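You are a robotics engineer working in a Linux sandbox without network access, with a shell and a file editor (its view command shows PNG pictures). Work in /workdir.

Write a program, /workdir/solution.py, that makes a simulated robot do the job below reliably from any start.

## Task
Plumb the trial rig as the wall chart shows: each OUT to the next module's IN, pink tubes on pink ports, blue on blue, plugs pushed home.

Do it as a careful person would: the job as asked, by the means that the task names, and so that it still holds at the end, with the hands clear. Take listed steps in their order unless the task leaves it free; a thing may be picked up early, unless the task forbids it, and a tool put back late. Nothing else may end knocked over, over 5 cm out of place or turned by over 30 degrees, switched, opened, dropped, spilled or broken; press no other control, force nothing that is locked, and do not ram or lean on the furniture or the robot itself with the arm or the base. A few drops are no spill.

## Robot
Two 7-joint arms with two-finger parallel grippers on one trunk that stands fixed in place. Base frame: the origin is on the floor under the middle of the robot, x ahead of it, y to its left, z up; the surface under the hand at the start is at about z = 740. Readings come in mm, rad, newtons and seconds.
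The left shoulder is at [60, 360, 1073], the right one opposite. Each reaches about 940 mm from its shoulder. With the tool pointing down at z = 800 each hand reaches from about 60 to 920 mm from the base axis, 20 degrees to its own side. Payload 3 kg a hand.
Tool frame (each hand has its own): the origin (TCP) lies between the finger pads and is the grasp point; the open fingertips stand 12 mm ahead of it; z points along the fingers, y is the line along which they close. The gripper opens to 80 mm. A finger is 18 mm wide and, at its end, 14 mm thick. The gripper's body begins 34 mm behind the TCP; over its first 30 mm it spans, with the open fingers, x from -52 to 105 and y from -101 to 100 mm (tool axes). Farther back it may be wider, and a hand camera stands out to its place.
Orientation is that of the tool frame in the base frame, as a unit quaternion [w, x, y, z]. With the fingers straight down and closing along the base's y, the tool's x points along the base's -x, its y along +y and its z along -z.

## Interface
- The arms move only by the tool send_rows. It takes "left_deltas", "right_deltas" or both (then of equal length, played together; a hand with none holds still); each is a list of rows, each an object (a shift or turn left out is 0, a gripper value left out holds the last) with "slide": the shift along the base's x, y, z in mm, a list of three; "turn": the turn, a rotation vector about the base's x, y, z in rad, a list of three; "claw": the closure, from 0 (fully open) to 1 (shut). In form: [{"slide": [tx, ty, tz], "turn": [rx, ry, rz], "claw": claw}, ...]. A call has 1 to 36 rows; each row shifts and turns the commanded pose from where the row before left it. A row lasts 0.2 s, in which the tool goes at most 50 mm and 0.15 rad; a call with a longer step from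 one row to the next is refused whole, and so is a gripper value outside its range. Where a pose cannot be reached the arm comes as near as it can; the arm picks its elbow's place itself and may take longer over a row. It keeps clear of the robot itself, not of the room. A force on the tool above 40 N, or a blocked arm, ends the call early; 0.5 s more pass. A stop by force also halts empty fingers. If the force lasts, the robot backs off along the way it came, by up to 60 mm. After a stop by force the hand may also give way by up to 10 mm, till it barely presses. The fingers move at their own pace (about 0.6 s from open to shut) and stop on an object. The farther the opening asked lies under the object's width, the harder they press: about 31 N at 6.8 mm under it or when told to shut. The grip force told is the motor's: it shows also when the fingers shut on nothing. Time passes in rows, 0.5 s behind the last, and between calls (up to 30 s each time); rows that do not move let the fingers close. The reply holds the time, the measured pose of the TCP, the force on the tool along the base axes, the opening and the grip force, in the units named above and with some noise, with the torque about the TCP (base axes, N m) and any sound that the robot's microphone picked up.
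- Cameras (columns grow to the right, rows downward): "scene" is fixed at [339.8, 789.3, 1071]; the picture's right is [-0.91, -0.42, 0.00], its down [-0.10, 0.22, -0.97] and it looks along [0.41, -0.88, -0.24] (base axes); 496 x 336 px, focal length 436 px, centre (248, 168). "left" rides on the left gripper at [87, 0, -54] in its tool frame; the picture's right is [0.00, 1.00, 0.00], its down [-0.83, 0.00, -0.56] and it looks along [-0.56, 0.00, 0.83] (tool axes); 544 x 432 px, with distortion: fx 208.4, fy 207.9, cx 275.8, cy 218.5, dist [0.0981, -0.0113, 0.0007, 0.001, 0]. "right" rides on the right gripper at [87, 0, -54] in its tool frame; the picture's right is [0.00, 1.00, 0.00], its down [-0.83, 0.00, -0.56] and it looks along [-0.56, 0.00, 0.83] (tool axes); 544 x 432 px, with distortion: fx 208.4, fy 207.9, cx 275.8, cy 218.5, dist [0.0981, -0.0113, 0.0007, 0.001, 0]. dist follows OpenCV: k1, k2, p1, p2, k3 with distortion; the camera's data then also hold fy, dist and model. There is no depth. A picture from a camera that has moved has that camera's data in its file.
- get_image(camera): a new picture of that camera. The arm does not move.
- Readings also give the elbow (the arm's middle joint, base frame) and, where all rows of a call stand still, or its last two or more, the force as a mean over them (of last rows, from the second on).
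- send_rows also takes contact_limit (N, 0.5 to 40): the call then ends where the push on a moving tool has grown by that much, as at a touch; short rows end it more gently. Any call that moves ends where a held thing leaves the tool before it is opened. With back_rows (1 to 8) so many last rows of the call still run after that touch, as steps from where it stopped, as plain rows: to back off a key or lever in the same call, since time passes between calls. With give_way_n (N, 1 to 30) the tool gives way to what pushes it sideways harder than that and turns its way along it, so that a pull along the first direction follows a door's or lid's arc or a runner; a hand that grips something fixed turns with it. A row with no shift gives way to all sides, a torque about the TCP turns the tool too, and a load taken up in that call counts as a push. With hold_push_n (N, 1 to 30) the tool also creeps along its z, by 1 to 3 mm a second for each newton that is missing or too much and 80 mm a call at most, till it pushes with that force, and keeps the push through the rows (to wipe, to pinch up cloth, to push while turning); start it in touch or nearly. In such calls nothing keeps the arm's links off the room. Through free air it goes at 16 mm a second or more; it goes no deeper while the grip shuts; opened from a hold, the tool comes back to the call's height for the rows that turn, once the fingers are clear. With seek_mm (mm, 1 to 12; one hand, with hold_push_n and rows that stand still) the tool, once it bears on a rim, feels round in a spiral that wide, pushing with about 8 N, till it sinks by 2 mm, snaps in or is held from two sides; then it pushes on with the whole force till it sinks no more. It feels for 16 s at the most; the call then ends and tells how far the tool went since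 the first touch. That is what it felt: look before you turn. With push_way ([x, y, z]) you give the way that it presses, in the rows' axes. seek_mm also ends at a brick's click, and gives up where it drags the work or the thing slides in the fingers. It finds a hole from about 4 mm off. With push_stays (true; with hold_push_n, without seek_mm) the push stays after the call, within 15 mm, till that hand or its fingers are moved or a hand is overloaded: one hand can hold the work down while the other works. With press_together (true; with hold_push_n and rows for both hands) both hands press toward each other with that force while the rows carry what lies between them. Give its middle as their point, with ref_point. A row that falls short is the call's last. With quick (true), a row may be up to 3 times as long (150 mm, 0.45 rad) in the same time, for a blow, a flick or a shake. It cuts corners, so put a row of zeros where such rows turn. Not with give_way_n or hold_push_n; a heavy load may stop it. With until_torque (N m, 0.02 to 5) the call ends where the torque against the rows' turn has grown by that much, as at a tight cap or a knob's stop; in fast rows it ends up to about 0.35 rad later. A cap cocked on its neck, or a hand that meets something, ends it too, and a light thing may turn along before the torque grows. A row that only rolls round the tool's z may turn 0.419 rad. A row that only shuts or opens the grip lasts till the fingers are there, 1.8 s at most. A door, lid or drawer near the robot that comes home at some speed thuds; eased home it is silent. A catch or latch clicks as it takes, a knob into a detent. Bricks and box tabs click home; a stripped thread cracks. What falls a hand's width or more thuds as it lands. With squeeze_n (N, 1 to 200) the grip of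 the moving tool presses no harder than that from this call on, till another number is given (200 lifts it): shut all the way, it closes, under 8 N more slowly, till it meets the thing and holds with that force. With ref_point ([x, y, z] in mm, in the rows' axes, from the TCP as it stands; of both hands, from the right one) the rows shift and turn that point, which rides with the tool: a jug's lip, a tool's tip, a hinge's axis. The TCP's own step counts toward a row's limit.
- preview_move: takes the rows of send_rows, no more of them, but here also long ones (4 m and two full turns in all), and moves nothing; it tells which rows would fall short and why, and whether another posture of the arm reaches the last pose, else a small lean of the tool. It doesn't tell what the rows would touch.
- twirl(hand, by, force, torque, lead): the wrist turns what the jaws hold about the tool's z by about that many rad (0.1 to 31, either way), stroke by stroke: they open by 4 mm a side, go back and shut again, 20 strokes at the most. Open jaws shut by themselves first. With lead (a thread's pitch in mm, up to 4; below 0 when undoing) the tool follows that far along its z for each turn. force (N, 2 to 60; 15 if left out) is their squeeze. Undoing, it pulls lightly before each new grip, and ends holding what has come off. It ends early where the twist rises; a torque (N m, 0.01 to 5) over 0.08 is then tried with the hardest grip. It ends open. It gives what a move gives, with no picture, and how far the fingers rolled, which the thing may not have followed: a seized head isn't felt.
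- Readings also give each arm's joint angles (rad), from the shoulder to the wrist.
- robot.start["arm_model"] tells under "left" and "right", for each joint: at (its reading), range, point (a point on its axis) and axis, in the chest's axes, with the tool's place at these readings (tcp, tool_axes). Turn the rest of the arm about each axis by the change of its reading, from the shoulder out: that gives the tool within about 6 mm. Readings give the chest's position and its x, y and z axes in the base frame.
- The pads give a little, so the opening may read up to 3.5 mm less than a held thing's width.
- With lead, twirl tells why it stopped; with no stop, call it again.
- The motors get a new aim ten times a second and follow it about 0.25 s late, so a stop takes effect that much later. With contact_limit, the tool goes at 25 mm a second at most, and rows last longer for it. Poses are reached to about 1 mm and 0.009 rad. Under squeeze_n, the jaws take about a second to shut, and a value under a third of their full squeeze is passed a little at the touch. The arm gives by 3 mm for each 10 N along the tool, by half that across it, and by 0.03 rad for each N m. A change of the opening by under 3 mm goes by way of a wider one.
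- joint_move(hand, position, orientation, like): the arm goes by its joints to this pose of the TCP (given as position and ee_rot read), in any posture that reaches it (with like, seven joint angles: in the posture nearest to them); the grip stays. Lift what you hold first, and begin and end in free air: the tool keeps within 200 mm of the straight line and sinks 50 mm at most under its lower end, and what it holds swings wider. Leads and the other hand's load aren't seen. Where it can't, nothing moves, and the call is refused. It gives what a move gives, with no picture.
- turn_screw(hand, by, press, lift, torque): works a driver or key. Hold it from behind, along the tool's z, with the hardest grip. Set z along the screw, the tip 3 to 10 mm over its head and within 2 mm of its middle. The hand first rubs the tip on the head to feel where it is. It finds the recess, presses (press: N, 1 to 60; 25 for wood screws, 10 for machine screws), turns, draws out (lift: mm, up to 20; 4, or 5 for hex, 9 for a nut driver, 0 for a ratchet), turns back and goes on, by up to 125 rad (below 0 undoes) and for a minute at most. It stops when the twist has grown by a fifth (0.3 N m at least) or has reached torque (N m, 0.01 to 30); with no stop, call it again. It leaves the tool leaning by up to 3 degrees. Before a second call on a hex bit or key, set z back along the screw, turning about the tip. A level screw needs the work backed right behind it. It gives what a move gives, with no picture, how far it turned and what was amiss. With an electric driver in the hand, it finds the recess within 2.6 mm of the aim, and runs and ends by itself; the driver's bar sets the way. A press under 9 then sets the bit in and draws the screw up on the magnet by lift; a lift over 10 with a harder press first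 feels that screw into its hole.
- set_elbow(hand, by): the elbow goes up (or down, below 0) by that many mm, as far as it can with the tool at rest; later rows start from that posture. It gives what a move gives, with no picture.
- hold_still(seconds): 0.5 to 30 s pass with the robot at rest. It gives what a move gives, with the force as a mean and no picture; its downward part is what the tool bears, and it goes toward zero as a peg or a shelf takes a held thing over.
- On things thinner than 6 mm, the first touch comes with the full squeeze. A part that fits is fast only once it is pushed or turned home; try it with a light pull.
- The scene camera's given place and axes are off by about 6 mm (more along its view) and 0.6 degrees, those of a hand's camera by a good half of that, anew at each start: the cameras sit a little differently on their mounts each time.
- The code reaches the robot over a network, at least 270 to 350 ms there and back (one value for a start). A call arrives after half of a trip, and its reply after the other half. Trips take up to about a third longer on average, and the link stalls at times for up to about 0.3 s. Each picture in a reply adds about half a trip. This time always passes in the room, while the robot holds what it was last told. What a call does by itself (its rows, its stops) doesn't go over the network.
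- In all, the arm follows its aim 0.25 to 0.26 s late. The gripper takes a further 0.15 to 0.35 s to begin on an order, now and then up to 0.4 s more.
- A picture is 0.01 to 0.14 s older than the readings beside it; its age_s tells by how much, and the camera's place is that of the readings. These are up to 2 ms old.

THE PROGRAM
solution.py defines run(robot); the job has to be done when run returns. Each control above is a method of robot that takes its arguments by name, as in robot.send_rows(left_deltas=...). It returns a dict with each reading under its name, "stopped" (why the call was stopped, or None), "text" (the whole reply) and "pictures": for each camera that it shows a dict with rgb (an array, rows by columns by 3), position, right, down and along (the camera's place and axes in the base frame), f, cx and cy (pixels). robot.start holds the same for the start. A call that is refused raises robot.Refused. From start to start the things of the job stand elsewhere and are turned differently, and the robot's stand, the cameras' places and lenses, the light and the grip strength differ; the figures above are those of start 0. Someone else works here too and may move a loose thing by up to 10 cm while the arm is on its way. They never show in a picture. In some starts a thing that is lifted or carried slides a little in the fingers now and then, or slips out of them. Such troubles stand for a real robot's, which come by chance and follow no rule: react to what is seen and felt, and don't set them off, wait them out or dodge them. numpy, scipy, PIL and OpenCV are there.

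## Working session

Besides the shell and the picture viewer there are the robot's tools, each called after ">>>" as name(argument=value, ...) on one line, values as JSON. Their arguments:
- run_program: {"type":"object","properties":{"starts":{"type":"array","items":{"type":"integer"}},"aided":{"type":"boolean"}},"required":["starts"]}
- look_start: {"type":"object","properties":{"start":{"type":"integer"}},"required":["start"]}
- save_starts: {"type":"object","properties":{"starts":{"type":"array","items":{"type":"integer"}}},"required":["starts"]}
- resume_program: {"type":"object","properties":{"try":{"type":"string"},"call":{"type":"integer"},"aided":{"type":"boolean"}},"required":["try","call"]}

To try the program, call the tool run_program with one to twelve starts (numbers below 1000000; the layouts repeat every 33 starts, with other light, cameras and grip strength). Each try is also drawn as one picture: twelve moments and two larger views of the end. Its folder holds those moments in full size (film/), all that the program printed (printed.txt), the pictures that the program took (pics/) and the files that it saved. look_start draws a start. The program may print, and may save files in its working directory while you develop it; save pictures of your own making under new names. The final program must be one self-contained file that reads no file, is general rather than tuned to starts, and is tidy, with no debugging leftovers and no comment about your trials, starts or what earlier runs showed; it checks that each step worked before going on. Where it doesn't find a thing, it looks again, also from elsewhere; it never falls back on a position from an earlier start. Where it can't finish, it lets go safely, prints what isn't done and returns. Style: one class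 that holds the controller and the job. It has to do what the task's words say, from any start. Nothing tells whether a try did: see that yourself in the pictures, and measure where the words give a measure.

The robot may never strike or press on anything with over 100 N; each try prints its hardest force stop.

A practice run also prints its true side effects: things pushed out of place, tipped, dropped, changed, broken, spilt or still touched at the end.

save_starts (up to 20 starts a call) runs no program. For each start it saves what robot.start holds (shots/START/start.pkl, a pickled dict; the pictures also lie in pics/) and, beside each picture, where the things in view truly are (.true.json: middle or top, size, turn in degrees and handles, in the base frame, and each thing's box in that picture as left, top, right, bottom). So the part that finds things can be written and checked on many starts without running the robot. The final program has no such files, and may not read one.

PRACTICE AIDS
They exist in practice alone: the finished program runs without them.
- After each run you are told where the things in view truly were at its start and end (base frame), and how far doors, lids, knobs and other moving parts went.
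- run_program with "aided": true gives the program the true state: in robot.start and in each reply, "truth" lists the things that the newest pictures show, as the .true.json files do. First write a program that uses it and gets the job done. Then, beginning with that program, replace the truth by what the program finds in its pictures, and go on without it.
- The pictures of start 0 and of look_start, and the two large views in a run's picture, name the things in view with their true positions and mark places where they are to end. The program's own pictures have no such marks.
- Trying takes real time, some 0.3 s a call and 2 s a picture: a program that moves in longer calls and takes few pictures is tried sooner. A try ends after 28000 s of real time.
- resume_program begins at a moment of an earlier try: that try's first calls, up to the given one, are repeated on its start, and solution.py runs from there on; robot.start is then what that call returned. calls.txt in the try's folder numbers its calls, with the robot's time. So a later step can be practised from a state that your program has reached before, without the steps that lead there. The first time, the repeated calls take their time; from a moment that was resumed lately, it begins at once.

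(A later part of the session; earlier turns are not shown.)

>>> run_program(starts=[3,4,5,6,7,8,9,10,11,12,13,14], aided=true)

```text
start 3: the program ran to its end; ended at 875 s after 383 calls; force stops 0; side effects: none; picture: runs/015_start3/film.png
truly, at the start (base frame, mm): pink jumper tube middle [516.0, 203.0, 743.0]; pink luer plug middle [597.0, 213.0, 746.0], turned -97.0 degrees; pink luer plug middle [592.0, 175.0, 746.0], turned -97.0 degrees; blue jumper tube middle [596.0, 92.0, 743.0]; blue luer plug middle [657.0, 147.0, 746.0], turned -62.0 degrees; blue luer plug middle [675.0, 112.0, 746.0], turned -62.0 degrees; pink jumper tube middle [541.0, 23.0, 743.0]; pink luer plug middle [613.0, 62.0, 746.0], turned -75.0 degrees; pink luer plug middle [623.0, 24.0, 746.0], turned -75.0 degrees; blue jumper tube middle [599.0, -26.0, 743.0]; blue luer plug middle [678.0, -6.0, 746.0], turned -90.0 degrees; blue luer plug middle [679.0, -45.0, 746.0], turned -90.0 degrees; pink jumper tube middle [575.0, -116.0, 743.0]; pink luer plug middle [652.0, -90.0, 746.0], turned -85.0 degrees; pink luer plug middle [656.0, -129.0, 746.0], turned -85.0 degrees; blue jumper tube middle [591.0, -196.0, 743.0]
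truly, at the end (base frame, mm): pink jumper tube middle [718.0, -136.0, 773.0]; pink luer plug middle [779.0, -65.0, 785.0], turned -77.0 degrees; pink luer plug middle [804.0, -175.0, 785.0], turned -78.0 degrees; blue jumper tube middle [679.0, 25.0, 773.0]; blue luer plug middle [746.0, 79.0, 785.0], turned -77.0 degrees; blue luer plug middle [763.0, 3.0, 785.0], turned -78.0 degrees; pink jumper tube middle [646.0, 169.0, 773.0]; pink luer plug middle [713.0, 223.0, 785.0], turned -77.0 degrees; pink luer plug middle [730.0, 147.0, 785.0], turned -77.0 degrees; blue jumper tube middle [653.0, 135.0, 774.0]; blue luer plug middle [720.0, 189.0, 785.0], turned -77.0 degrees; blue luer plug middle [738.0, 113.0, 785.0], turned -77.0 degrees; pink jumper tube middle [686.0, -9.0, 774.0]; pink luer plug middle [753.0, 45.0, 785.0], turned -76.0 degrees; pink luer plug middle [770.0, -31.0, 785.0], turned -78.0 degrees; blue jumper tube middle [715.0, -137.0, 774.0]

start 4: the program ran to its end; ended at 827 s after 383 calls; force stops 0; side effects: none; picture: runs/015_start4/film.png
truly, at the start (base frame, mm): pink jumper tube middle [553.0, 290.0, 743.0]; pink luer plug middle [618.0, 339.0, 746.0], turned -67.0 degrees; pink luer plug middle [633.0, 303.0, 746.0], turned -67.0 degrees; blue jumper tube middle [612.0, 223.0, 743.0]; blue luer plug middle [687.0, 255.0, 746.0], turned -81.0 degrees; blue luer plug middle [693.0, 216.0, 746.0], turned -80.0 degrees; pink jumper tube middle [611.0, 138.0, 743.0]; pink luer plug middle [683.0, 177.0, 746.0], turned -75.0 degrees; pink luer plug middle [693.0, 139.0, 746.0], turned -75.0 degrees; blue jumper tube middle [656.0, 86.0, 743.0]; blue luer plug middle [737.0, 88.0, 746.0], turned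 -103.0 degrees; blue luer plug middle [729.0, 50.0, 746.0], turned -103.0 degrees; pink jumper tube middle [657.0, -60.0, 743.0]; pink luer plug middle [727.0, -18.0, 746.0], turned -73.0 degrees; pink luer plug middle [739.0, -55.0, 746.0], turned -73.0 degrees; blue jumper tube middle [555.0, -49.0, 743.0]
truly, at the end (base frame, mm): pink jumper tube middle [706.0, -206.0, 774.0]; pink luer plug middle [782.0, -165.0, 785.0], turned -88.0 degrees; pink luer plug middle [784.0, -243.0, 785.0], turned -88.0 degrees; blue jumper tube middle [696.0, 125.0, 773.0]; blue luer plug middle [772.0, 166.0, 785.0], turned -88.0 degrees; blue luer plug middle [774.0, 88.0, 785.0], turned -88.0 degrees; pink jumper tube middle [692.0, 273.0, 773.0]; pink luer plug middle [767.0, 314.0, 785.0], turned -88.0 degrees; pink luer plug middle [770.0, 236.0, 785.0], turned -88.0 degrees; blue jumper tube middle [692.0, 238.0, 773.0]; blue luer plug middle [768.0, 279.0, 785.0], turned -88.0 degrees; blue luer plug middle [771.0, 201.0, 785.0], turned -89.0 degrees; pink jumper tube middle [697.0, 90.0, 774.0]; pink luer plug middle [773.0, 131.0, 785.0], turned -88.0 degrees; pink luer plug middle [775.0, 53.0, 785.0], turned -89.0 degrees; blue jumper tube middle [700.0, -40.0, 775.0]

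start 5: the program ran to its end; ended at 900 s after 406 calls; force stops 0; side effects: none; picture: runs/015_start5/film.png
truly, at the start (base frame, mm): pink jumper tube middle [620.0, 236.0, 743.0]; pink luer plug middle [701.0, 246.0, 746.0], turned -97.0 degrees; pink luer plug middle [697.0, 207.0, 746.0], turned -97.0 degrees; blue jumper tube middle [579.0, 136.0, 743.0]; blue luer plug middle [658.0, 155.0, 746.0], turned -90.0 degrees; blue luer plug middle [658.0, 116.0, 746.0], turned -90.0 degrees; pink jumper tube middle [607.0, 58.0, 743.0]; pink luer plug middle [683.0, 86.0, 746.0], turned -83.0 degrees; pink luer plug middle [688.0, 47.0, 746.0], turned -83.0 degrees; blue jumper tube middle [579.0, 3.0, 743.0]; blue luer plug middle [661.0, 9.0, 746.0], turned -100.0 degrees; blue luer plug middle [654.0, -29.0, 746.0], turned -100.0 degrees; pink jumper tube middle [570.0, -88.0, 743.0]; pink luer plug middle [651.0, -78.0, 746.0], turned -96.0 degrees; pink luer plug middle [647.0, -116.0, 746.0], turned -96.0 degrees; blue jumper tube middle [622.0, -208.0, 749.0]
truly, at the end (base frame, mm): pink jumper tube middle [663.0, -266.0, 774.0]; pink luer plug middle [744.0, -238.0, 785.0], turned -97.0 degrees; pink luer plug middle [734.0, -316.0, 785.0], turned -98.0 degrees; blue jumper tube middle [720.0, 174.0, 774.0]; blue luer plug middle [802.0, 202.0, 785.0], turned -97.0 degrees; blue luer plug middle [792.0, 125.0, 785.0], turned -98.0 degrees; pink jumper tube middle [725.0, 209.0, 773.0]; pink luer plug middle [806.0, 237.0, 785.0], turned -97.0 degrees; pink luer plug middle [796.0, 159.0, 785.0], turned -98.0 degrees; blue jumper tube middle [706.0, 62.0, 773.0]; blue luer plug middle [787.0, 90.0, 785.0], turned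 -97.0 degrees; blue luer plug middle [777.0, 13.0, 785.0], turned -98.0 degrees; pink jumper tube middle [701.0, 28.0, 774.0]; pink luer plug middle [783.0, 55.0, 785.0], turned -97.0 degrees; pink luer plug middle [772.0, -22.0, 785.0], turned -98.0 degrees; blue jumper tube middle [683.0, -103.0, 779.0]

start 6: the program ran to its end; ended at 968 s after 418 calls; force stops 0; side effects: none; picture: runs/015_start6/film.png
truly, at the start (base frame, mm): pink jumper tube middle [599.0, 229.0, 743.0]; pink luer plug middle [675.0, 259.0, 746.0], turned -82.0 degrees; pink luer plug middle [681.0, 221.0, 746.0], turned -82.0 degrees; blue jumper tube middle [620.0, 111.0, 743.0]; blue luer plug middle [695.0, 143.0, 746.0], turned -80.0 degrees; blue luer plug middle [702.0, 105.0, 746.0], turned -80.0 degrees; pink jumper tube middle [601.0, 47.0, 743.0]; pink luer plug middle [680.0, 65.0, 746.0], turned -91.0 degrees; pink luer plug middle [679.0, 26.0, 746.0], turned -91.0 degrees; blue jumper tube middle [600.0, -26.0, 743.0]; blue luer plug middle [680.0, -8.0, 746.0], turned -91.0 degrees; blue luer plug middle [679.0, -47.0, 746.0], turned -91.0 degrees; pink jumper tube middle [588.0, -109.0, 743.0]; pink luer plug middle [667.0, -88.0, 746.0], turned -88.0 degrees; pink luer plug middle [668.0, -127.0, 746.0], turned -88.0 degrees; blue jumper tube middle [603.0, -167.0, 743.0]
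truly, at the end (base frame, mm): pink jumper tube middle [735.0, -320.0, 774.0]; pink luer plug middle [807.0, -272.0, 785.0], turned -83.0 degrees; pink luer plug middle [817.0, -349.0, 785.0], turned -83.0 degrees; blue jumper tube middle [693.0, 9.0, 773.0]; blue luer plug middle [766.0, 56.0, 785.0], turned -83.0 degrees; blue luer plug middle [775.0, -21.0, 785.0], turned -84.0 degrees; pink jumper tube middle [675.0, 155.0, 773.0]; pink luer plug middle [747.0, 203.0, 785.0], turned -82.0 degrees; pink luer plug middle [757.0, 126.0, 785.0], turned -83.0 degrees; blue jumper tube middle [680.0, 121.0, 774.0]; blue luer plug middle [751.0, 168.0, 785.0], turned -83.0 degrees; blue luer plug middle [761.0, 91.0, 785.0], turned -83.0 degrees; pink jumper tube middle [698.0, -26.0, 774.0]; pink luer plug middle [770.0, 21.0, 785.0], turned -82.0 degrees; pink luer plug middle [780.0, -56.0, 785.0], turned -83.0 degrees; blue jumper tube middle [714.0, -156.0, 772.0]

start 7: the program ran to its end; ended at 816 s after 383 calls; force stops 1, the hardest at 40 N; side effects: none; picture: runs/015_start7/film.png
truly, at the start (base frame, mm): pink jumper tube middle [588.0, 291.0, 745.0]; pink luer plug middle [666.0, 312.0, 746.0], turned -88.0 degrees; pink luer plug middle [668.0, 276.0, 747.0], turned -87.0 degrees; blue jumper tube middle [646.0, 269.0, 743.0]; blue luer plug middle [727.0, 275.0, 746.0], turned -100.0 degrees; blue luer plug middle [720.0, 236.0, 746.0], turned -99.0 degrees; pink jumper tube middle [627.0, 125.0, 743.0]; pink luer plug middle [707.0, 139.0, 746.0], turned -94.0 degrees; pink luer plug middle [704.0, 100.0, 746.0], turned -94.0 degrees; blue jumper tube middle [664.0, 24.0, 743.0]; blue luer plug middle [746.0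, 30.0, 746.0], turned -99.0 degrees; blue luer plug middle [739.0, -9.0, 746.0], turned -99.0 degrees; pink jumper tube middle [614.0, -68.0, 743.0]; pink luer plug middle [683.0, -28.0, 746.0], turned -67.0 degrees; pink luer plug middle [698.0, -64.0, 746.0], turned -67.0 degrees; blue jumper tube middle [548.0, -116.0, 743.0]
truly, at the end (base frame, mm): pink jumper tube middle [699.0, -256.0, 774.0]; pink luer plug middle [777.0, -219.0, 785.0], turned -91.0 degrees; pink luer plug middle [776.0, -297.0, 785.0], turned -91.0 degrees; blue jumper tube middle [704.0, 188.0, 774.0]; blue luer plug middle [781.0, 225.0, 785.0], turned -90.0 degrees; blue luer plug middle [781.0, 147.0, 785.0], turned -91.0 degrees; pink jumper tube middle [704.0, 223.0, 773.0]; pink luer plug middle [782.0, 260.0, 785.0], turned -90.0 degrees; pink luer plug middle [781.0, 182.0, 785.0], turned -91.0 degrees; blue jumper tube middle [703.0, 75.0, 773.0]; blue luer plug middle [780.0, 112.0, 785.0], turned -90.0 degrees; blue luer plug middle [779.0, 34.0, 785.0], turned -91.0 degrees; pink jumper tube middle [702.0, 46.0, 775.0]; pink luer plug middle [780.0, 77.0, 785.0], turned -90.0 degrees; pink luer plug middle [779.0, -1.0, 785.0], turned -91.0 degrees; blue jumper tube middle [699.0, -91.0, 775.0]

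start 8: the program ran to its end; ended at 901 s after 401 calls; force stops 0; side effects: none; picture: runs/015_start8/film.png
truly, at the start (base frame, mm): pink jumper tube middle [635.0, 295.0, 743.0]; pink luer plug middle [703.0, 339.0, 746.0], turned -71.0 degrees; pink luer plug middle [716.0, 302.0, 746.0], turned -71.0 degrees; blue jumper tube middle [529.0, 207.0, 745.0]; blue luer plug middle [607.0, 231.0, 746.0], turned -87.0 degrees; blue luer plug middle [610.0, 192.0, 749.0], turned -86.0 degrees; pink jumper tube middle [590.0, 189.0, 743.0]; pink luer plug middle [672.0, 192.0, 746.0], turned -102.0 degrees; pink luer plug middle [664.0, 154.0, 746.0], turned -102.0 degrees; blue jumper tube middle [606.0, 53.0, 743.0]; blue luer plug middle [675.0, 97.0, 746.0], turned -71.0 degrees; blue luer plug middle [688.0, 60.0, 746.0], turned -71.0 degrees; pink jumper tube middle [566.0, -2.0, 743.0]; pink luer plug middle [646.0, 22.0, 746.0], turned -84.0 degrees; pink luer plug middle [643.0, -21.0, 746.0], turned -88.0 degrees; blue jumper tube middle [625.0, -50.0, 743.0]
truly, at the end (base frame, mm): pink jumper tube middle [676.0, -4.0, 773.0]; pink luer plug middle [752.0, 49.0, 785.0], turned -91.0 degrees; pink luer plug middle [749.0, -64.0, 785.0], turned -93.0 degrees; blue jumper tube middle [681.0, 274.0, 773.0]; blue luer plug middle [759.0, 310.0, 785.0], turned -91.0 degrees; blue luer plug middle [757.0, 232.0, 785.0], turned -92.0 degrees; pink jumper tube middle [682.0, 309.0, 773.0]; pink luer plug middle [760.0, 345.0, 785.0], turned -91.0 degrees; pink luer plug middle [758.0, 267.0, 785.0], turned -92.0 degrees; blue jumper tube middle [679.0, 161.0, 770.0]; blue luer plug middle [756.0, 197.0, 785.0], turned -91.0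 degrees; blue luer plug middle [754.0, 119.0, 785.0], turned -92.0 degrees; pink jumper tube middle [677.0, 126.0, 774.0]; pink luer plug middle [755.0, 162.0, 785.0], turned -91.0 degrees; pink luer plug middle [753.0, 84.0, 785.0], turned -92.0 degrees; blue jumper tube middle [672.0, -4.0, 775.0]

start 9: the program ran to its end; ended at 853 s after 383 calls; force stops 1, the hardest at 40 N; side effects: none; picture: runs/015_start9/film.png
truly, at the start (base frame, mm): pink jumper tube middle [523.0, 237.0, 743.0]; pink luer plug middle [600.0, 263.0, 746.0], turned -85.0 degrees; pink luer plug middle [604.0, 224.0, 746.0], turned -85.0 degrees; blue jumper tube middle [599.0, 183.0, 743.0]; blue luer plug middle [677.0, 209.0, 746.0], turned -86.0 degrees; blue luer plug middle [680.0, 170.0, 746.0], turned -86.0 degrees; pink jumper tube middle [581.0, 123.0, 743.0]; pink luer plug middle [662.0, 129.0, 746.0], turned -100.0 degrees; pink luer plug middle [656.0, 90.0, 746.0], turned -100.0 degrees; blue jumper tube middle [609.0, 36.0, 743.0]; blue luer plug middle [688.0, 57.0, 746.0], turned -88.0 degrees; blue luer plug middle [689.0, 18.0, 746.0], turned -88.0 degrees; pink jumper tube middle [568.0, -85.0, 743.0]; pink luer plug middle [628.0, -31.0, 746.0], turned -62.0 degrees; pink luer plug middle [647.0, -65.0, 746.0], turned -62.0 degrees; blue jumper tube middle [591.0, -153.0, 743.0]
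truly, at the end (base frame, mm): pink jumper tube middle [679.0, -107.0, 774.0]; pink luer plug middle [750.0, -46.0, 785.0], turned -86.0 degrees; pink luer plug middle [758.0, -159.0, 785.0], turned -87.0 degrees; blue jumper tube middle [665.0, 57.0, 773.0]; blue luer plug middle [739.0, 101.0, 785.0], turned -85.0 degrees; blue luer plug middle [744.0, 24.0, 785.0], turned -86.0 degrees; pink jumper tube middle [653.0, 205.0, 773.0]; pink luer plug middle [728.0, 249.0, 785.0], turned -85.0 degrees; pink luer plug middle [733.0, 171.0, 785.0], turned -86.0 degrees; blue jumper tube middle [656.0, 171.0, 774.0]; blue luer plug middle [731.0, 214.0, 785.0], turned -86.0 degrees; blue luer plug middle [736.0, 136.0, 785.0], turned -86.0 degrees; pink jumper tube middle [667.0, 23.0, 774.0]; pink luer plug middle [741.0, 66.0, 785.0], turned -85.0 degrees; pink luer plug middle [747.0, -11.0, 785.0], turned -86.0 degrees; blue jumper tube middle [675.0, -108.0, 786.0]

start 10: the program ran to its end; ended at 903 s after 417 calls; force stops 0; side effects: none; picture: runs/015_start10/film.png
truly, at the start (base frame, mm): pink jumper tube middle [696.0, 294.0, 743.0]; pink luer plug middle [771.0, 328.0, 746.0], turned -79.0 degrees; pink luer plug middle [778.0, 290.0, 746.0], turned -79.0 degrees; blue jumper tube middle [580.0, 185.0, 743.0]; blue luer plug middle [657.0, 214.0, 746.0], turned -83.0 degrees; blue luer plug middle [661.0, 175.0, 746.0], turned -83.0 degrees; pink jumper tube middle [541.0, 52.0, 744.0]; pink luer plug middle [620.0, 71.0, 746.0], turned -90.0 degrees; pink luer plug middle [620.0, 32.0, 747.0], turned -90.0 degrees; blue jumper tube middle [611.0, 20.0, 743.0]; blue luer plug middle [692.0, 34.0, 746.0], turned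 -94.0 degrees; blue luer plug middle [689.0, -5.0, 746.0], turned -94.0 degrees; pink jumper tube middle [552.0, -64.0, 745.0]; pink luer plug middle [627.0, -34.0, 746.0], turned -83.0 degrees; pink luer plug middle [633.0, -71.0, 747.0], turned -82.0 degrees; blue jumper tube middle [614.0, -76.0, 743.0]
truly, at the end (base frame, mm): pink jumper tube middle [658.0, 204.0, 773.0]; pink luer plug middle [736.0, 241.0, 785.0], turned -91.0 degrees; pink luer plug middle [735.0, 163.0, 785.0], turned -91.0 degrees; blue jumper tube middle [654.0, -240.0, 770.0]; blue luer plug middle [731.0, -203.0, 785.0], turned -91.0 degrees; blue luer plug middle [730.0, -281.0, 785.0], turned -91.0 degrees; pink jumper tube middle [656.0, 21.0, 774.0]; pink luer plug middle [734.0, 58.0, 785.0], turned -90.0 degrees; pink luer plug middle [733.0, -20.0, 785.0], turned -91.0 degrees; blue jumper tube middle [658.0, 168.0, 774.0]; blue luer plug middle [736.0, 206.0, 785.0], turned -90.0 degrees; blue luer plug middle [735.0, 128.0, 785.0], turned -91.0 degrees; pink jumper tube middle [657.0, -110.0, 773.0]; pink luer plug middle [732.0, -55.0, 785.0], turned -90.0 degrees; pink luer plug middle [731.0, -168.0, 785.0], turned -92.0 degrees; blue jumper tube middle [657.0, 56.0, 773.0]

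start 11: the program ran to its end; ended at 1307 s after 579 calls; force stops 1, the hardest at 40 N; side effects: none; picture: runs/015_start11/film.png
truly, at the start (base frame, mm): pink jumper tube middle [535.0, 324.0, 743.0]; pink luer plug middle [616.0, 328.0, 746.0], turned -101.0 degrees; pink luer plug middle [609.0, 290.0, 746.0], turned -101.0 degrees; blue jumper tube middle [589.0, 234.0, 743.0]; blue luer plug middle [667.0, 257.0, 746.0], turned -87.0 degrees; blue luer plug middle [669.0, 218.0, 746.0], turned -87.0 degrees; pink jumper tube middle [548.0, 156.0, 743.0]; pink luer plug middle [629.0, 155.0, 746.0], turned -104.0 degrees; pink luer plug middle [620.0, 117.0, 746.0], turned -104.0 degrees; blue jumper tube middle [595.0, 86.0, 743.0]; blue luer plug middle [676.0, 102.0, 746.0], turned -93.0 degrees; blue luer plug middle [674.0, 63.0, 746.0], turned -93.0 degrees; pink jumper tube middle [575.0, 9.0, 743.0]; pink luer plug middle [651.0, 33.0, 746.0], turned -86.0 degrees; pink luer plug middle [655.0, 13.0, 746.0], turned -74.0 degrees; blue jumper tube middle [563.0, -70.0, 743.0]
truly, at the end (base frame, mm): pink jumper tube middle [714.0, 289.0, 773.0]; pink luer plug middle [797.0, 314.0, 785.0], turned -99.0 degrees; pink luer plug middle [784.0, 237.0, 785.0], turned -100.0 degrees; blue jumper tube middle [691.0, 142.0, 773.0]; blue luer plug middle [773.0, 167.0, 785.0], turned -99.0 degrees; blue luer plug middle [760.0, 91.0, 785.0], turned -100.0 degrees; pink luer plug middle [479.0, -118.0, 746.0], turned -92.0 degrees; pink luer plug middle [478.0, -151.0, 746.0], turned -88.0 degrees; blue jumper tube middle [709.0, 254.0, 773.0]; blue luer plug middle [791.0, 279.0, 785.0], turned -99.0 degrees; blue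 luer plug middle [778.0, 202.0, 785.0], turned -100.0 degrees; pink jumper tube middle [685.0, 108.0, 774.0]; pink luer plug middle [767.0, 133.0, 785.0], turned -99.0 degrees; pink luer plug middle [755.0, 56.0, 785.0], turned -100.0 degrees; blue jumper tube middle [643.0, -150.0, 774.0]; blue luer plug middle [725.0, -125.0, 785.0], turned -99.0 degrees
ports 9 and 12: the right hand did not arrive (out of reach)
ports 9 and 12: the right hand did not arrive (out of reach)
ports 9 and 12: the right hand did not arrive (out of reach)
ports 9 and 12: the right hand did not arrive (out of reach)
ports 9 and 12: the right hand did not arrive (out of reach)
ports 9 and 12: the right hand did not arrive (out of reach)
ports 9 and 12: the right hand did not arrive (out of reach)
ports 9 and 12: the right hand did not arrive (out of reach)
ports 13 and 15: the fingers did not get a proper hold

start 12: the program ran to its end; ended at 916 s after 407 calls; force stops 0; side effects: none; picture: runs/015_start12/film.png
truly, at the start (base frame, mm): pink jumper tube middle [592.0, 203.0, 743.0]; pink luer plug middle [670.0, 227.0, 746.0], turned -87.0 degrees; pink luer plug middle [672.0, 188.0, 746.0], turned -87.0 degrees; blue jumper tube middle [560.0, 124.0, 743.0]; blue luer plug middle [637.0, 149.0, 746.0], turned -86.0 degrees; blue luer plug middle [640.0, 110.0, 746.0], turned -86.0 degrees; pink jumper tube middle [596.0, 42.0, 743.0]; pink luer plug middle [675.0, 63.0, 746.0], turned -89.0 degrees; pink luer plug middle [675.0, 24.0, 746.0], turned -89.0 degrees; blue jumper tube middle [594.0, -43.0, 743.0]; blue luer plug middle [669.0, -12.0, 746.0], turned -81.0 degrees; blue luer plug middle [675.0, -50.0, 746.0], turned -81.0 degrees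; pink jumper tube middle [601.0, -105.0, 743.0]; pink luer plug middle [682.0, -93.0, 746.0], turned -95.0 degrees; pink luer plug middle [679.0, -131.0, 746.0], turned -95.0 degrees; blue jumper tube middle [536.0, -185.0, 743.0]
truly, at the end (base frame, mm): pink jumper tube middle [746.0, -319.0, 774.0]; pink luer plug middle [814.0, -266.0, 785.0], turned -78.0 degrees; pink luer plug middle [829.0, -343.0, 785.0], turned -79.0 degrees; blue jumper tube middle [680.0, 5.0, 773.0]; blue luer plug middle [748.0, 58.0, 785.0], turned -78.0 degrees; blue luer plug middle [763.0, -18.0, 785.0], turned -79.0 degrees; pink jumper tube middle [650.0, 150.0, 773.0]; pink luer plug middle [719.0, 203.0, 785.0], turned -78.0 degrees; pink luer plug middle [734.0, 127.0, 785.0], turned -79.0 degrees; blue jumper tube middle [657.0, 116.0, 774.0]; blue luer plug middle [725.0, 169.0, 785.0], turned -78.0 degrees; blue luer plug middle [741.0, 92.0, 785.0], turned -79.0 degrees; pink jumper tube middle [687.0, -29.0, 774.0]; pink luer plug middle [755.0, 24.0, 785.0], turned -78.0 degrees; pink luer plug middle [770.0, -53.0, 785.0], turned -79.0 degrees; blue jumper tube middle [712.0, -157.0, 774.0]

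start 13: the program ran to its end; ended at 1009 s after 464 calls; force stops 2, the hardest at 40 N; side effects: none; picture: runs/015_start13/film.png
truly, at the start (base frame, mm): pink jumper tube middle [502.0, 197.0, 743.0]; pink luer plug middle [580.0, 222.0, 746.0], turned -86.0 degrees; pink luer plug middle [583.0, 183.0, 746.0], turned -86.0 degrees; blue jumper tube middle [544.0, 118.0, 743.0]; blue luer plug middle [624.0, 132.0, 746.0], turned -94.0 degrees; blue luer plug middle [622.0, 93.0, 746.0], turned -94.0 degrees; pink jumper tube middle [597.0, 51.0, 743.0]; pink luer plug middle [676.0, 74.0, 746.0], turned -87.0 degrees; pink luer plug middle [678.0, 35.0, 746.0], turned -87.0 degrees; blue jumper tube middle [565.0, -40.0, 745.0]; blue luer plug middle [636.0, -1.0, 746.0], turned -75.0 degrees; blue luer plug middle [646.0, -31.0, 746.0], turned -70.0 degrees; pink jumper tube middle [579.0, -83.0, 744.0]; pink luer plug middle [658.0, -52.0, 746.0], turned -81.0 degrees; pink luer plug middle [658.0, -97.0, 746.0], turned -85.0 degrees; blue jumper tube middle [580.0, -135.0, 745.0]
truly, at the end (base frame, mm): pink jumper tube middle [748.0, 213.0, 773.0]; pink luer plug middle [831.0, 234.0, 785.0], turned -102.0 degrees; pink luer plug middle [814.0, 158.0, 785.0], turned -103.0 degrees; blue jumper tube middle [740.0, 179.0, 773.0]; blue luer plug middle [824.0, 199.0, 785.0], turned -102.0 degrees; blue luer plug middle [807.0, 124.0, 785.0], turned -103.0 degrees; pink jumper tube middle [683.0, -94.0, 773.0]; pink luer plug middle [767.0, -56.0, 785.0], turned -102.0 degrees; pink luer plug middle [743.0, -166.0, 785.0], turned -103.0 degrees; blue jumper tube middle [716.0, 69.0, 773.0]; blue luer plug middle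 [799.0, 89.0, 785.0], turned -102.0 degrees; blue luer plug middle [783.0, 13.0, 785.0], turned -103.0 degrees; pink jumper tube middle [708.0, 34.0, 774.0]; pink luer plug middle [792.0, 55.0, 785.0], turned -102.0 degrees; pink luer plug middle [775.0, -21.0, 785.0], turned -103.0 degrees; blue jumper tube middle [679.0, -93.0, 774.0]
ports 6 and 8: the fingers did not get a proper hold
ports 6 and 8: the jumper slipped in the fingers

start 14: the program ran to its end; ended at 1369 s after 591 calls; force stops 1, the hardest at 40 N; side effects: none; picture: runs/015_start14/film.png
truly, at the start (base frame, mm): pink jumper tube middle [614.0, 238.0, 743.0]; pink luer plug middle [682.0, 284.0, 746.0], turned -70.0 degrees; pink luer plug middle [695.0, 248.0, 746.0], turned -70.0 degrees; blue jumper tube middle [609.0, 173.0, 743.0]; blue luer plug middle [684.0, 206.0, 746.0], turned -80.0 degrees; blue luer plug middle [690.0, 168.0, 746.0], turned -80.0 degrees; pink jumper tube middle [638.0, 21.0, 743.0]; pink luer plug middle [703.0, 71.0, 746.0], turned -67.0 degrees; pink luer plug middle [719.0, 35.0, 746.0], turned -67.0 degrees; blue jumper tube middle [560.0, -47.0, 743.0]; blue luer plug middle [626.0, 2.0, 746.0], turned -67.0 degrees; blue luer plug middle [641.0, -34.0, 746.0], turned -67.0 degrees; pink jumper tube middle [644.0, -16.0, 749.0]; pink luer plug middle [725.0, -6.0, 746.0], turned -103.0 degrees; pink luer plug middle [716.0, -44.0, 746.0], turned -103.0 degrees; blue jumper tube middle [619.0, -143.0, 743.0]
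truly, at the end (base frame, mm): pink jumper tube middle [682.0, 147.0, 773.0]; pink luer plug middle [755.0, 193.0, 785.0], turned -84.0 degrees; pink luer plug middle [762.0, 115.0, 785.0], turned -85.0 degrees; blue jumper tube middle [685.0, 113.0, 774.0]; blue luer plug middle [758.0, 158.0, 785.0], turned -84.0 degrees; blue luer plug middle [765.0, 80.0, 785.0], turned -85.0 degrees; pink jumper tube middle [699.0, -34.0, 773.0]; pink luer plug middle [772.0, 11.0, 785.0], turned -84.0 degrees; pink luer plug middle [779.0, -67.0, 785.0], turned -85.0 degrees; blue jumper tube middle [724.0, -295.0, 773.0]; blue luer plug middle [796.0, -249.0, 785.0], turned -85.0 degrees; blue luer plug middle [803.0, -327.0, 785.0], turned -85.0 degrees; pink jumper tube middle [727.0, -336.0, 779.0]; pink luer plug middle [800.0, -284.0, 785.0], turned -85.0 degrees; pink luer plug middle [807.0, -362.0, 785.0], turned -85.0 degrees; blue jumper tube middle [696.0, 1.0, 770.0]
ports 1 and 3: the fingers did not get a proper hold
ports 5 and 7: a plug would not go into its port
ports 14 and 16: the plug is no longer where it was
ports 14 and 16: the plug is no longer where it was
ports 14 and 16: the plug is no longer where it was
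ports 14 and 16: the plug is no longer where it was
ports 14 and 16: the plug is no longer where it was
ports 14 and 16: the plug is no longer where it was
ports 14 and 16: the fingers did not get a proper hold
```

```bash
cd /workdir && for s in 3 4 5 6 7 8 9 10 11 12 13 14; do echo "== $s: parks $(grep -c '^  park' runs/015_start$s/log.txt) $(grep -E '^rig' runs/015_start$s/log.txt | cut -c1-40)"; grep -E 'ends|DONE' runs/015_start$s/log.txt; done
```

```text
== 3: parks 4 rig [721.5 225.3] 12.88 740.43 0.06 [(ar
  ends [20.0, 20.0, 20.0, 19.8, 19.8, 20.0, 20.0, 20.5, 19.5, 19.8, 20.0, 19.8, 19.5, 19.5, 19.8, 19.8]
DONE [0, 1, 2, 3, 4, 5, 6, 7, 8, 9, 10, 11, 12, 13, 14, 15]
== 4: parks 4 rig [776.5 313.9] 1.78 740.8 0.07 [(arra
  ends [19.8, 19.8, 20.0, 20.0, 19.5, 19.8, 19.5, 19.8, 20.0, 20.0, 20.0, 20.0, 20.0, 19.8, 19.8, 19.8]
DONE [0, 1, 2, 3, 4, 5, 6, 7, 8, 9, 10, 11, 12, 13, 14, 15]
== 5: parks 5 rig [815.9 236.1] -7.45 739.85 0.07 [(ar
  ends [20.2, 20.0, 20.0, 20.2, 20.0, 19.8, 19.8, 20.8, 20.0, 19.8, 19.8, 19.8, 19.8, 19.5, 19.5, 19.8]
DONE [0, 1, 2, 3, 4, 5, 6, 7, 8, 9, 10, 11, 12, 13, 14, 15]
== 6: parks 6 rig [756.2 204.5] 7.17 740.78 0.08 [(arr
  ends [19.8, 19.8, 20.2, 19.8, 19.8, 19.8, 20.2, 19.8, 19.8, 19.8, 20.0, 19.8, 19.8, 19.8, 19.5, 19.5]
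DONE [0, 1, 2, 3, 4, 5, 6, 7, 8, 9, 10, 11, 12, 13, 14, 15]
== 7: parks 4 rig [791.3 260.3] -0.64 740.91 0.06 [(ar
  ends [19.8, 19.5, 20.0, 19.8, 19.5, 19.5, 19.5, 19.5, 19.5, 19.8, 19.8, 19.5, 19.5, 19.5, 19.5, 19.5]
DONE [0, 1, 2, 3, 4, 5, 6, 7, 8, 9, 10, 11, 12, 13, 14, 15]
== 8: parks 5 rig [769.7 345.5] -1.49 740.52 0.07 [(ar
  ends [19.8, 20.0, 20.0, 20.0, 20.0, 19.8, 19.8, 20.0, 19.8, 20.0, 20.0, 20.2, 20.0, 20.2, 20.2, 20.0]
DONE [0, 1, 2, 3, 4, 5, 6, 7, 8, 9, 10, 11, 12, 13, 14, 15]
== 9: parks 4 rig [737.6 249.6] 4.15 740.84 0.07 [(arr
  ends [20.0, 20.0, 20.2, 20.0, 19.8, 20.0, 19.8, 20.0, 20.2, 20.5, 20.5, 20.5, 20.2, 20.8, 20.2, 20.0]
DONE [0, 1, 2, 3, 4, 5, 6, 7, 8, 9, 10, 11, 12, 13, 14, 15]
== 10: parks 6 rig [745.3 240.9] -0.7 740.4 0.07 [(arra
  ends [19.8, 19.8, 20.0, 19.5, 19.8, 19.8, 19.5, 19.8, 19.8, 20.0, 20.2, 19.8, 19.5, 19.5, 19.5, 19.5]
DONE [0, 1, 2, 3, 4, 5, 6, 7, 8, 9, 10, 11, 12, 13, 14, 15]
== 11: parks 11 rig [806.4 312.4] -9.26 740.22 0.07 [(ar
  ends [19.8, 19.5, 19.8, 19.8, 19.2, 19.2, 19.5, 19.5, None, 19.8, 19.8, 19.5, 19.5, 19.8, 19.5]
DONE [0, 1, 2, 3, 4, 5, 6, 7, 9, 10, 12, 13, 14, 15]
== 12: parks 5 rig [727.2 205.1] 11.54 740.36 0.06 [(ar
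  ends [20.0, 19.8, 20.2, 20.5, 20.0, 20.0, 20.2, 20.2, 19.8, 20.0, 20.0, 19.8, 20.5, 19.8, 19.8, 19.5]
DONE [0, 1, 2, 3, 4, 5, 6, 7, 8, 9, 10, 11, 12, 13, 14, 15]
== 13: parks 8 rig [840.7 231.9] -12.37 740.45 0.06 [(a
  ends [19.5, 19.5, 19.8, 19.5, 19.5, 19.8, 19.8, 19.5, 19.8, 19.8, 20.0, 19.8, 19.8, 19.8, 19.5, 19.8]
DONE [0, 1, 2, 3, 4, 5, 6, 7, 8, 9, 10, 11, 12, 13, 14, 15]
== 14: parks 9 rig [764.8 193.5] 5.32 740.61 0.08 [(arr
  ends [19.5, 19.8, 19.8, 19.8, 20.0, 19.5, 19.8, 19.5, 20.0, 20.2, 20.0, 20.5, 20.0, 20.0, 20.2, 20.0]
DONE [0, 1, 2, 3, 4, 5, 6, 7, 8, 9, 10, 11, 12, 13, 14, 15]
```

```bash
cd /workdir && grep -vE '^  #' runs/015_start14/log.txt | cut -c1-200 | grep -vE 'ridge|touch' | head -150
```

```text
rig [764.8 193.5] 5.32 740.61 0.08 [(array([ 4.8,  1.5, -4. ]), array([0. , 0.2, 0.1])), (array([ 0.7, -1.8,  2.9]), array([0.1, 0.2, 0. ]))]
CONNECT 0 2
  survey [('b', 2, 409, 301), ('p', 2, 199, 141), ('p', 2, 417, 169), ('b', 2, 322, 176), ('p', 2, 160, 142), ('b', 2, 221, 226), ('p', 2, -58, 146), ('b', 2, 6, 157)]
  park 0.13 [623.8 154.  752.6] -> [400.   0.] 1.0
   gap 1.9
  survey [('b', 2, 409, 301), ('p', 2, 200, 141), ('p', 2, 417, 169), ('b', 2, 322, 176), ('p', 2, 160, 142), ('b', 2, 221, 227), ('b', 2, 158, 391), ('p', 2, -58, 146)]
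  park 0.18 [640.5  45.1 752.6] -> [ 400. -100.] -1.0
   gap 1.8
  survey [('b', 2, 409, 301), ('p', 2, 260, 402), ('p', 2, 417, 170), ('p', 2, 184, 140), ('b', 2, 322, 176), ('b', 2, 186, 224), ('b', 2, 158, 391), ('p', 2, -58, 145)]
  park 0.24 [664.4  24.2 752.6] -> [400. 100.] -1.0
   gap 10.2
TROUBLE 0 2 the fingers did not get a proper hold
  survey [('b', 2, 409, 301), ('p', 2, 260, 403), ('p', 2, 184, 140), ('p', 2, 417, 170), ('b', 2, 322, 176), ('b', 2, 186, 224), ('b', 2, 158, 391), ('p', 2, -58, 146)]
  park 0.34 [618.  261.2 752.6] -> [400. 100.] -1.0
   gap 2.4
  survey [('b', 2, 409, 301), ('p', 2, 260, 403), ('p', 2, 184, 140), ('p', 2, 417, 170), ('b', 2, 322, 176), ('b', 2, 186, 224), ('p', 2, 59, 382), ('b', 2, 158, 391)]
  park 0.38 [568.1  10.6 752.6] -> [400. 200.] -1.0
   gap 1.8
  survey [('b', 2, 409, 301), ('p', 2, 260, 402), ('p', 2, -24, 322), ('p', 2, 417, 171), ('b', 2, 322, 176), ('p', 2, 59, 382), ('b', 2, 158, 391), ('b', 2, -40, 372)]
   plug (pink a40 o301 h6 yaw-4 p-0 m0.89) err [ 0.7 -0.2  0.8] -0 tilt/roll [-13.1   0. ] gap 18.5
   gap 11.4
   held [-4.5 -0.   8.4] -> [-4.3 -0.2  8.6] pitch -0.11 0.66 0.95 ['true [-3.6  0.3  9.5] tilt 90']
   insert 0 [ 8.7  1.  -0.3] heard: snap
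  other ['(pink a108 o84 h6 yaw-61 p0 m0.94)']
   plug (pink a108 o84 h6 yaw-60 p0 m0.91) err [0.1 0.1 0.8] 0 tilt/roll [-13.    5.1] gap 21.14
   gap 10.6
   held [-4.7  0.   8.4] -> [-4.6  0.   7.9] pitch 0.06 1.47 0.95 ['true [-4.2 -0.1  8.9] tilt 90']
   insert 2 [ 8.7  1.1 -0.5] heard: snap
CONNECT 1 3
  survey [('b', 2, 409, 301), ('p', 2, 260, 402), ('p', 2, -24, 322), ('b', 2, 322, 176), ('p', 2, 417, 170), ('b', 2, 158, 391), ('b', 2, -40, 372)]
   plug (blue a137 o308 h6 yaw-0 p-0 m0.90) err [ 0.7 -0.6  0.8] -0 tilt/roll [-13.1   0. ] gap 18.5
   gap 11.0
   held [-5.3  0.   8.5] -> [-5.1 -0.   9.5] pitch -0.0 -0.27 0.89 ['true [-4.6  0.7 10.1] tilt 92']
   insert 1 [8.6 1.4 0.4] heard: snap
  other ['(blue a144 o80 h6 yaw-59 p-0 m0.95)', '(blue a307 o96 h6 yaw-4 p0 m0.97)']
   plug (blue a144 o80 h6 yaw-59 p-0 m0.91) err [ 0.5 -0.5  0.8] 1 tilt/roll [-13.    5.1] gap 22.02
   gap 10.8
   held [-4.2 -0.  10.6] -> [-4.3 -0.5 10.4] pitch 0.21 -0.13 0.91 ['true [-3.8  0.  11.5] tilt 91']
   insert 3 [ 8.3  1.1 -0.4] heard: snap
CONNECT 4 6
  survey [('b', 2, 409, 301), ('p', 2, 260, 402), ('p', 2, 417, 170), ('p', 2, -24, 322), ('b', 2, 323, 176), ('b', 2, -39, 372)]
  park 0.01 [ 630.1 -122.9  752.6] -> [400.   0.] -1.0
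   gap 3.1
  survey [('b', 2, 409, 301), ('p', 2, 260, 402), ('p', 2, -24, 322), ('p', 2, 417, 170), ('b', 2, 155, 393), ('b', 2, -39, 372)]
   plug (blue a137 o312 h6 yaw-4 p-0 m0.88)  tilt/roll [-13.1  -0. ] gap 18.5
   gap 11.1
   held [-4.4  0.   8.6] -> [-4.3 -0.3  8.4] pitch -0.22 -1.17 0.91 ['true [-3.9 -0.4  8.9] tilt 90']
   insert 4 [ 8.6  1.  -1.3] heard: snap
  other ['(blue a256 o88 h6 yaw-64 p0 m0.96)']
   plug (blue a256 o88 h6 yaw-63 p-0 m0.92) err [-0.2  0.2  0.8] -0 tilt/roll [-13.    5.1] gap 20.26
   gap 10.5
   held [-5.3  0.  12.6] -> [-5.5 -0.4 12.2] pitch -0.05 -0.31 0.88 ['true [-5.7  0.1 13.1] tilt 90']
   insert 6 [5.3 1.8 8.5] 
   held [-5.3  0.  12.6] -> [-4.5 -0.  16.5] pitch -0.06 -16.84 0.73 ['true [-3.6 -0.6 17.1] tilt 70']
   insert 6 [14.6  1.6 -4.8] 
   held [-5.3  0.  12.6] -> [-3.8  0.  16.4] pitch -0.18 -20.69 0.71 ['true [ 2.1 -0.  19.6] tilt 27']
   insert 6 [14.7 -1.   6. ] 
TROUBLE 4 6 a plug would not go into its port
  other ['(blue a255 o63 h6 yaw-47 p-0 m0.96)']
   plug (blue a256 o62 h6 yaw-47 p-0 m0.87) err [ 0.8 -0.8 -0.2] 1 tilt/roll [-13.    5.1] gap 22.9
   gap 10.7
   held [-4.   0.  10.3] -> [-3.8  0.1  9.9] pitch 0.1 -2.98 0.91 ['true [-3.2  0.3  9.8] tilt 88']
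   insert 6 [ 9.   1.1 -0.2] heard: snap
CONNECT 5 7
  survey [('b', 2, 409, 301), ('p', 2, 260, 402), ('p', 2, -24, 322), ('p', 2, 418, 170), ('b', 2, -39, 372)]
   plug (pink a239 o321 h6 yaw-3 p-0 m0.91) err [ 1.1 -0.3  0.8] -0 tilt/roll [-13.1   0. ] gap 18.5
   gap 10.7
   held [-4.2  0.   8.5] -> [-4.2 -0.1  7.3] pitch 0.24 3.72 0.95 ['true [-3.7  0.4  8.1] tilt 92']
   insert 5 [ 9.  1. -1.] heard: snap
  other ['(pink a290 o75 h6 yaw-57 p0 m0.95)', '(pink a391 o96 h6 yaw2 p0 m0.97)', '(pink a430 o95 h6 yaw1 p0 m0.98)']
   plug (pink a290 o75 h6 yaw-57 p-0 m0.91) err [0.3 0.6 0.8] -0 tilt/roll [-13.    5.1] gap 22.9
   gap 10.9
   held [-4.7  0.  11. ] -> [-4.5  0.5 10.7] pitch 0.27 1.84 0.96 ['true [-3.5 -0.1 11.4] tilt 89']
   insert 7 [ 9.4  1.1 -0.5] heard: snap
CONNECT 9 10
  survey [('b', 2, 409, 302), ('p', 2, -24, 322), ('p', 2, 417, 169), ('b', 2, -40, 372)]
  park 0.28 [ 639.2 -201.2  752.6] -> [400.   0.] -1.0
   gap 2.0
  survey [('b', 2, 409, 302), ('p', 2, -24, 322), ('p', 2, 169, 384), ('b', 2, -39, 372)]
  park 0.04 [ 514.  -223.5  752.6] -> [ 400. -120.] -1.0
   gap 1.9
  survey [('b', 2, 275, 404), ('p', 2, 170, 384), ('b', 2, -39, 372), ('p', 1, -24, 322)]
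   plug (blue a259 o323 h6 yaw-4 p-0 m0.89)  tilt/roll [-13.1   0. ] gap 18.5
   gap 10.9
   held [-4.9  0.   8.5] -> [-4.6 -0.   8.7] pitch 0.13 -0.36 0.91 []
   insert 9 [ 8.7  1.1 -0.2] heard: snap
  other ['(blue a437 o82 h6 yaw-60 p-0 m0.96)']
   plug (blue a436 o82 h6 yaw-60 p-0 m0.91)  tilt/roll [-13.1   0. ] gap 22.9
   gap 10.6
   held [-4.  -0.   9.7] -> [-3.9 -0.2  9.4] pitch 0.12 0.81 0.92 []
   insert 10 [ 8.8  1.3 -1.2] heard: snap
CONNECT 8 11
  survey [('p', 2, -24, 322), ('p', 2, 169, 384), ('b', 2, -39, 372)]
   plug (pink a130 o311 h6 yaw13 p-0 m0.90)  tilt/roll [-13.1   0. ] gap 18.5
   gap 11.0
   held [-4.4 -0.   8.5] -> [-4.  -0.1  8.6] pitch 0.11 2.51 0.96 []
   insert 8 [ 8.7  1.1 -0.9] heard: snap
  other ['(pink a401 o93 h6 yaw-68 p-0 m0.96)']
   plug (pink a403 o92 h6 yaw-67 p-0 m0.60)  tilt/roll [-13.    5.1] gap 20.26
   gap 10.6
   held [-4.7 -0.  10.6] -> [-4.3  0.2 10.3] pitch 0.16 -0.19 0.96 []
   insert 11 [10.3  1.2  0.2] heard: snap
CONNECT 12 14
  survey [('p', 2, -24, 323), ('b', 2, -39, 372)]
  park 0.81 [382.9 223.  752.6] -> [400.   0.] -1.0
   gap 2.3
  survey [('p', 2, -25, 337), ('b', 2, 160, 375)]
   plug (blue a163 o300 h6 yaw-29 p-0 m0.86) err [-0.3  0.5  0.8] -0 tilt/roll [-13.1  -0. ] gap 18.5
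   gap 11.2
   held [-3.6  0.   8.2] -> [-3.3 -0.3  8.3] pitch 0.39 -1.0 0.9 ['true [-3.8 -0.2  9.1] tilt 91']
   insert 12 [ 8.6  1.1 -0.4] heard: snap
  other ['(blue a546 o31 h6 yaw-34 p0 m0.96)']
   plug (blue a546 o30 h6 yaw-33 p0 m0.91) err [0.1 0.4 0.8] 1 tilt/roll [-24.8   5.1] gap 27.3
   gap 10.7
   held [-1.8  0.  11.6] -> [-2.   0.1 11.9] pitch -0.23 -1.19 0.8 ['true [-3.4 -0.1 13.7] tilt 89']
   insert 14 [ 6.7  0.9 -0.6] heard: snap
CONNECT 13 15
  survey [('p', 2, -25, 337)]
   plug (pink a-51 o259 h6 yaw-4 p0 m0.94) err [ 0.9  0.  -0.2] -0 tilt/roll [-13.1   0. ] gap 18.5
   gap 11.1
   held [-4.5 -0.   8.7] -> [-4.3  0.4  7.5] pitch 0.36 5.82 0.96 ['true [-3.7  0.6  8.3] tilt 94']
   insert 13 [ 9.4  1.3 -1.4] heard: snap
  other ['(pink a601 o137 h6 yaw-96 p-0 m0.98)']
   plug (pink a614 o139 h6 yaw-96 p-0 m0.95)  tilt/roll [-13.1   0. ] gap 18.5
TROUBLE 13 15 the plug is no longer where it was
  other ['(pink a601 o137 h6 yaw-96 p-0 m0.98)']
   plug (pink a615 o139 h6 yaw-96 p-0 m0.94)  tilt/roll [-13.1  -0. ] gap 18.5
TROUBLE 13 15 the plug is no longer where it was
   held [-4.9 -0.   8.1] -> [-4.3  0.2  8.7] pitch 0.11 2.45 0.96 ['true [-4.2  0.2  9.5] tilt 91']
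   insert 13 [ 9.3  1.3 -0.4] heard: snap
  other ['(pink a615 o126 h6 yaw-93 p0 m0.98)']
   plug (pink a637 o129 h6 yaw-93 p0 m0.93)  tilt/roll [-13.1   0. ] gap 18.5
TROUBLE 13 15 the plug is no longer where it was
  other ['(pink a615 o126 h6 yaw-93 p-0 m0.98)']
   plug (pink a635 o129 h6 yaw-93 p0 m0.93)  tilt/roll [-13.1  -0. ] gap 18.5
TROUBLE 13 15 the plug is no longer where it was
   held [-4.8 -0.   8.5] -> [-4.4 -0.1  8.6] pitch -0.46 0.99 0.95 ['true [-4.5  0.4  9.9] tilt 90']
   insert 13 [ 8.9  1.3 -0.1] heard: snap
  other ['(pink a630 o137 h6 yaw-95 p0 m0.99)']
   plug (pink a652 o140 h6 yaw-96 p0 m0.91)  tilt/roll [-13.1   0. ] gap 18.5
TROUBLE 13 15 the plug is no longer where it was
  other ['(pink a630 o137 h6 yaw-94 p0 m1.00)']
   plug (pink a653 o139 h6 yaw-96 p0 m0.91)  tilt/roll [-13.1   0. ] gap 18.5
TROUBLE 13 15 the plug is no longer where it was
   held [-5.  -0.   8.2] -> [-4.6  0.3  8.1] pitch 0.11 0.71 0.95 ['true [-4.9  0.   9.7] tilt 90']
   insert 13 [ 8.9  1.2 -0.1] heard: snap
  other ['(pink a584 o77 h6 yaw-61 p-0 m0.94)']
   plug (pink a584 o77 h6 yaw-62 p-0 m0.91) err [ 0.5 -0.   0.8] 0 tilt/roll [-13.    5.1] gap 24.66
   gap 10.3
TROUBLE 13 15 the fingers did not get a proper hold
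```

```bash
cd /workdir && grep -nE 'img|other|plug \(|TROUBLE|CONNECT' runs/015_start14/log.txt | awk '/CONNECT 12/{f=1} f' | cut -c1-120 | head -70
```

```text
535:CONNECT 12 14
537:  #405 img left
538:  #406 img right
540:  #408 img left
541:  #409 img right
546:  #412 img left
559:  #422 img left
560:  #423 img right
562:  #425 img left
563:  #426 img right
567:  #429 img right
568:   plug (blue a163 o300 h6 yaw-29 p-0 m0.86) err [-0.3  0.5  0.8] -0 tilt/roll [-13.1  -0. ] gap 18.5
578:  #437 img right
587:  #444 img right
588:  other ['(blue a546 o31 h6 yaw-34 p0 m0.96)']
590:  #446 img right
591:   plug (blue a546 o30 h6 yaw-33 p0 m0.91) err [0.1 0.4 0.8] 1 tilt/roll [-24.8   5.1] gap 27.3
599:  #452 img right
607:CONNECT 13 15
609:  #459 img left
610:  #460 img right
612:  #462 img left
613:  #463 img right
617:  #466 img right
618:   plug (pink a-51 o259 h6 yaw-4 p0 m0.94) err [ 0.9  0.  -0.2] -0 tilt/roll [-13.1   0. ] gap 18.5
628:  #474 img right
637:  #481 img right
638:  other ['(pink a601 o137 h6 yaw-96 p-0 m0.98)']
640:  #483 img right
641:   plug (pink a614 o139 h6 yaw-96 p-0 m0.95)  tilt/roll [-13.1   0. ] gap 18.5
642:TROUBLE 13 15 the plug is no longer where it was
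646:  #487 img right
647:  other ['(pink a601 o137 h6 yaw-96 p-0 m0.98)']
649:  #489 img right
650:   plug (pink a615 o139 h6 yaw-96 p-0 m0.94)  tilt/roll [-13.1  -0. ] gap 18.5
651:TROUBLE 13 15 the plug is no longer where it was
664:  #502 img right
673:  #509 img right
674:  other ['(pink a615 o126 h6 yaw-93 p0 m0.98)']
676:  #511 img right
677:   plug (pink a637 o129 h6 yaw-93 p0 m0.93)  tilt/roll [-13.1   0. ] gap 18.5
678:TROUBLE 13 15 the plug is no longer where it was
682:  #515 img right
683:  other ['(pink a615 o126 h6 yaw-93 p-0 m0.98)']
685:  #517 img right
686:   plug (pink a635 o129 h6 yaw-93 p0 m0.93)  tilt/roll [-13.1  -0. ] gap 18.5
687:TROUBLE 13 15 the plug is no longer where it was
700:  #530 img right
709:  #537 img right
710:  other ['(pink a630 o137 h6 yaw-95 p0 m0.99)']
712:  #539 img right
713:   plug (pink a652 o140 h6 yaw-96 p0 m0.91)  tilt/roll [-13.1   0. ] gap 18.5
714:TROUBLE 13 15 the plug is no longer where it was
718:  #543 img right
719:  other ['(pink a630 o137 h6 yaw-94 p0 m1.00)']
721:  #545 img right
722:   plug (pink a653 o139 h6 yaw-96 p0 m0.91)  tilt/roll [-13.1   0. ] gap 18.5
723:TROUBLE 13 15 the plug is no longer where it was
736:  #558 img right
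745:  #565 img right
746:  other ['(pink a584 o77 h6 yaw-61 p-0 m0.94)']
748:  #567 img right
749:   plug (pink a584 o77 h6 yaw-62 p-0 m0.91) err [ 0.5 -0.   0.8] 0 tilt/roll [-13.    5.1] gap 24.66
756:TROUBLE 13 15 the fingers did not get a proper hold
760:  #575 img right
761:  other ['(pink a587 o71 h6 yaw-59 p-0 m0.94)']
763:  #577 img right
764:   plug (pink a587 o71 h6 yaw-59 p-0 m0.91) err [-0.2  0.3  0.8] -0 tilt/roll [-13.    5.1] gap 25.54
772:  #583 img right
781:  #590 img left
```

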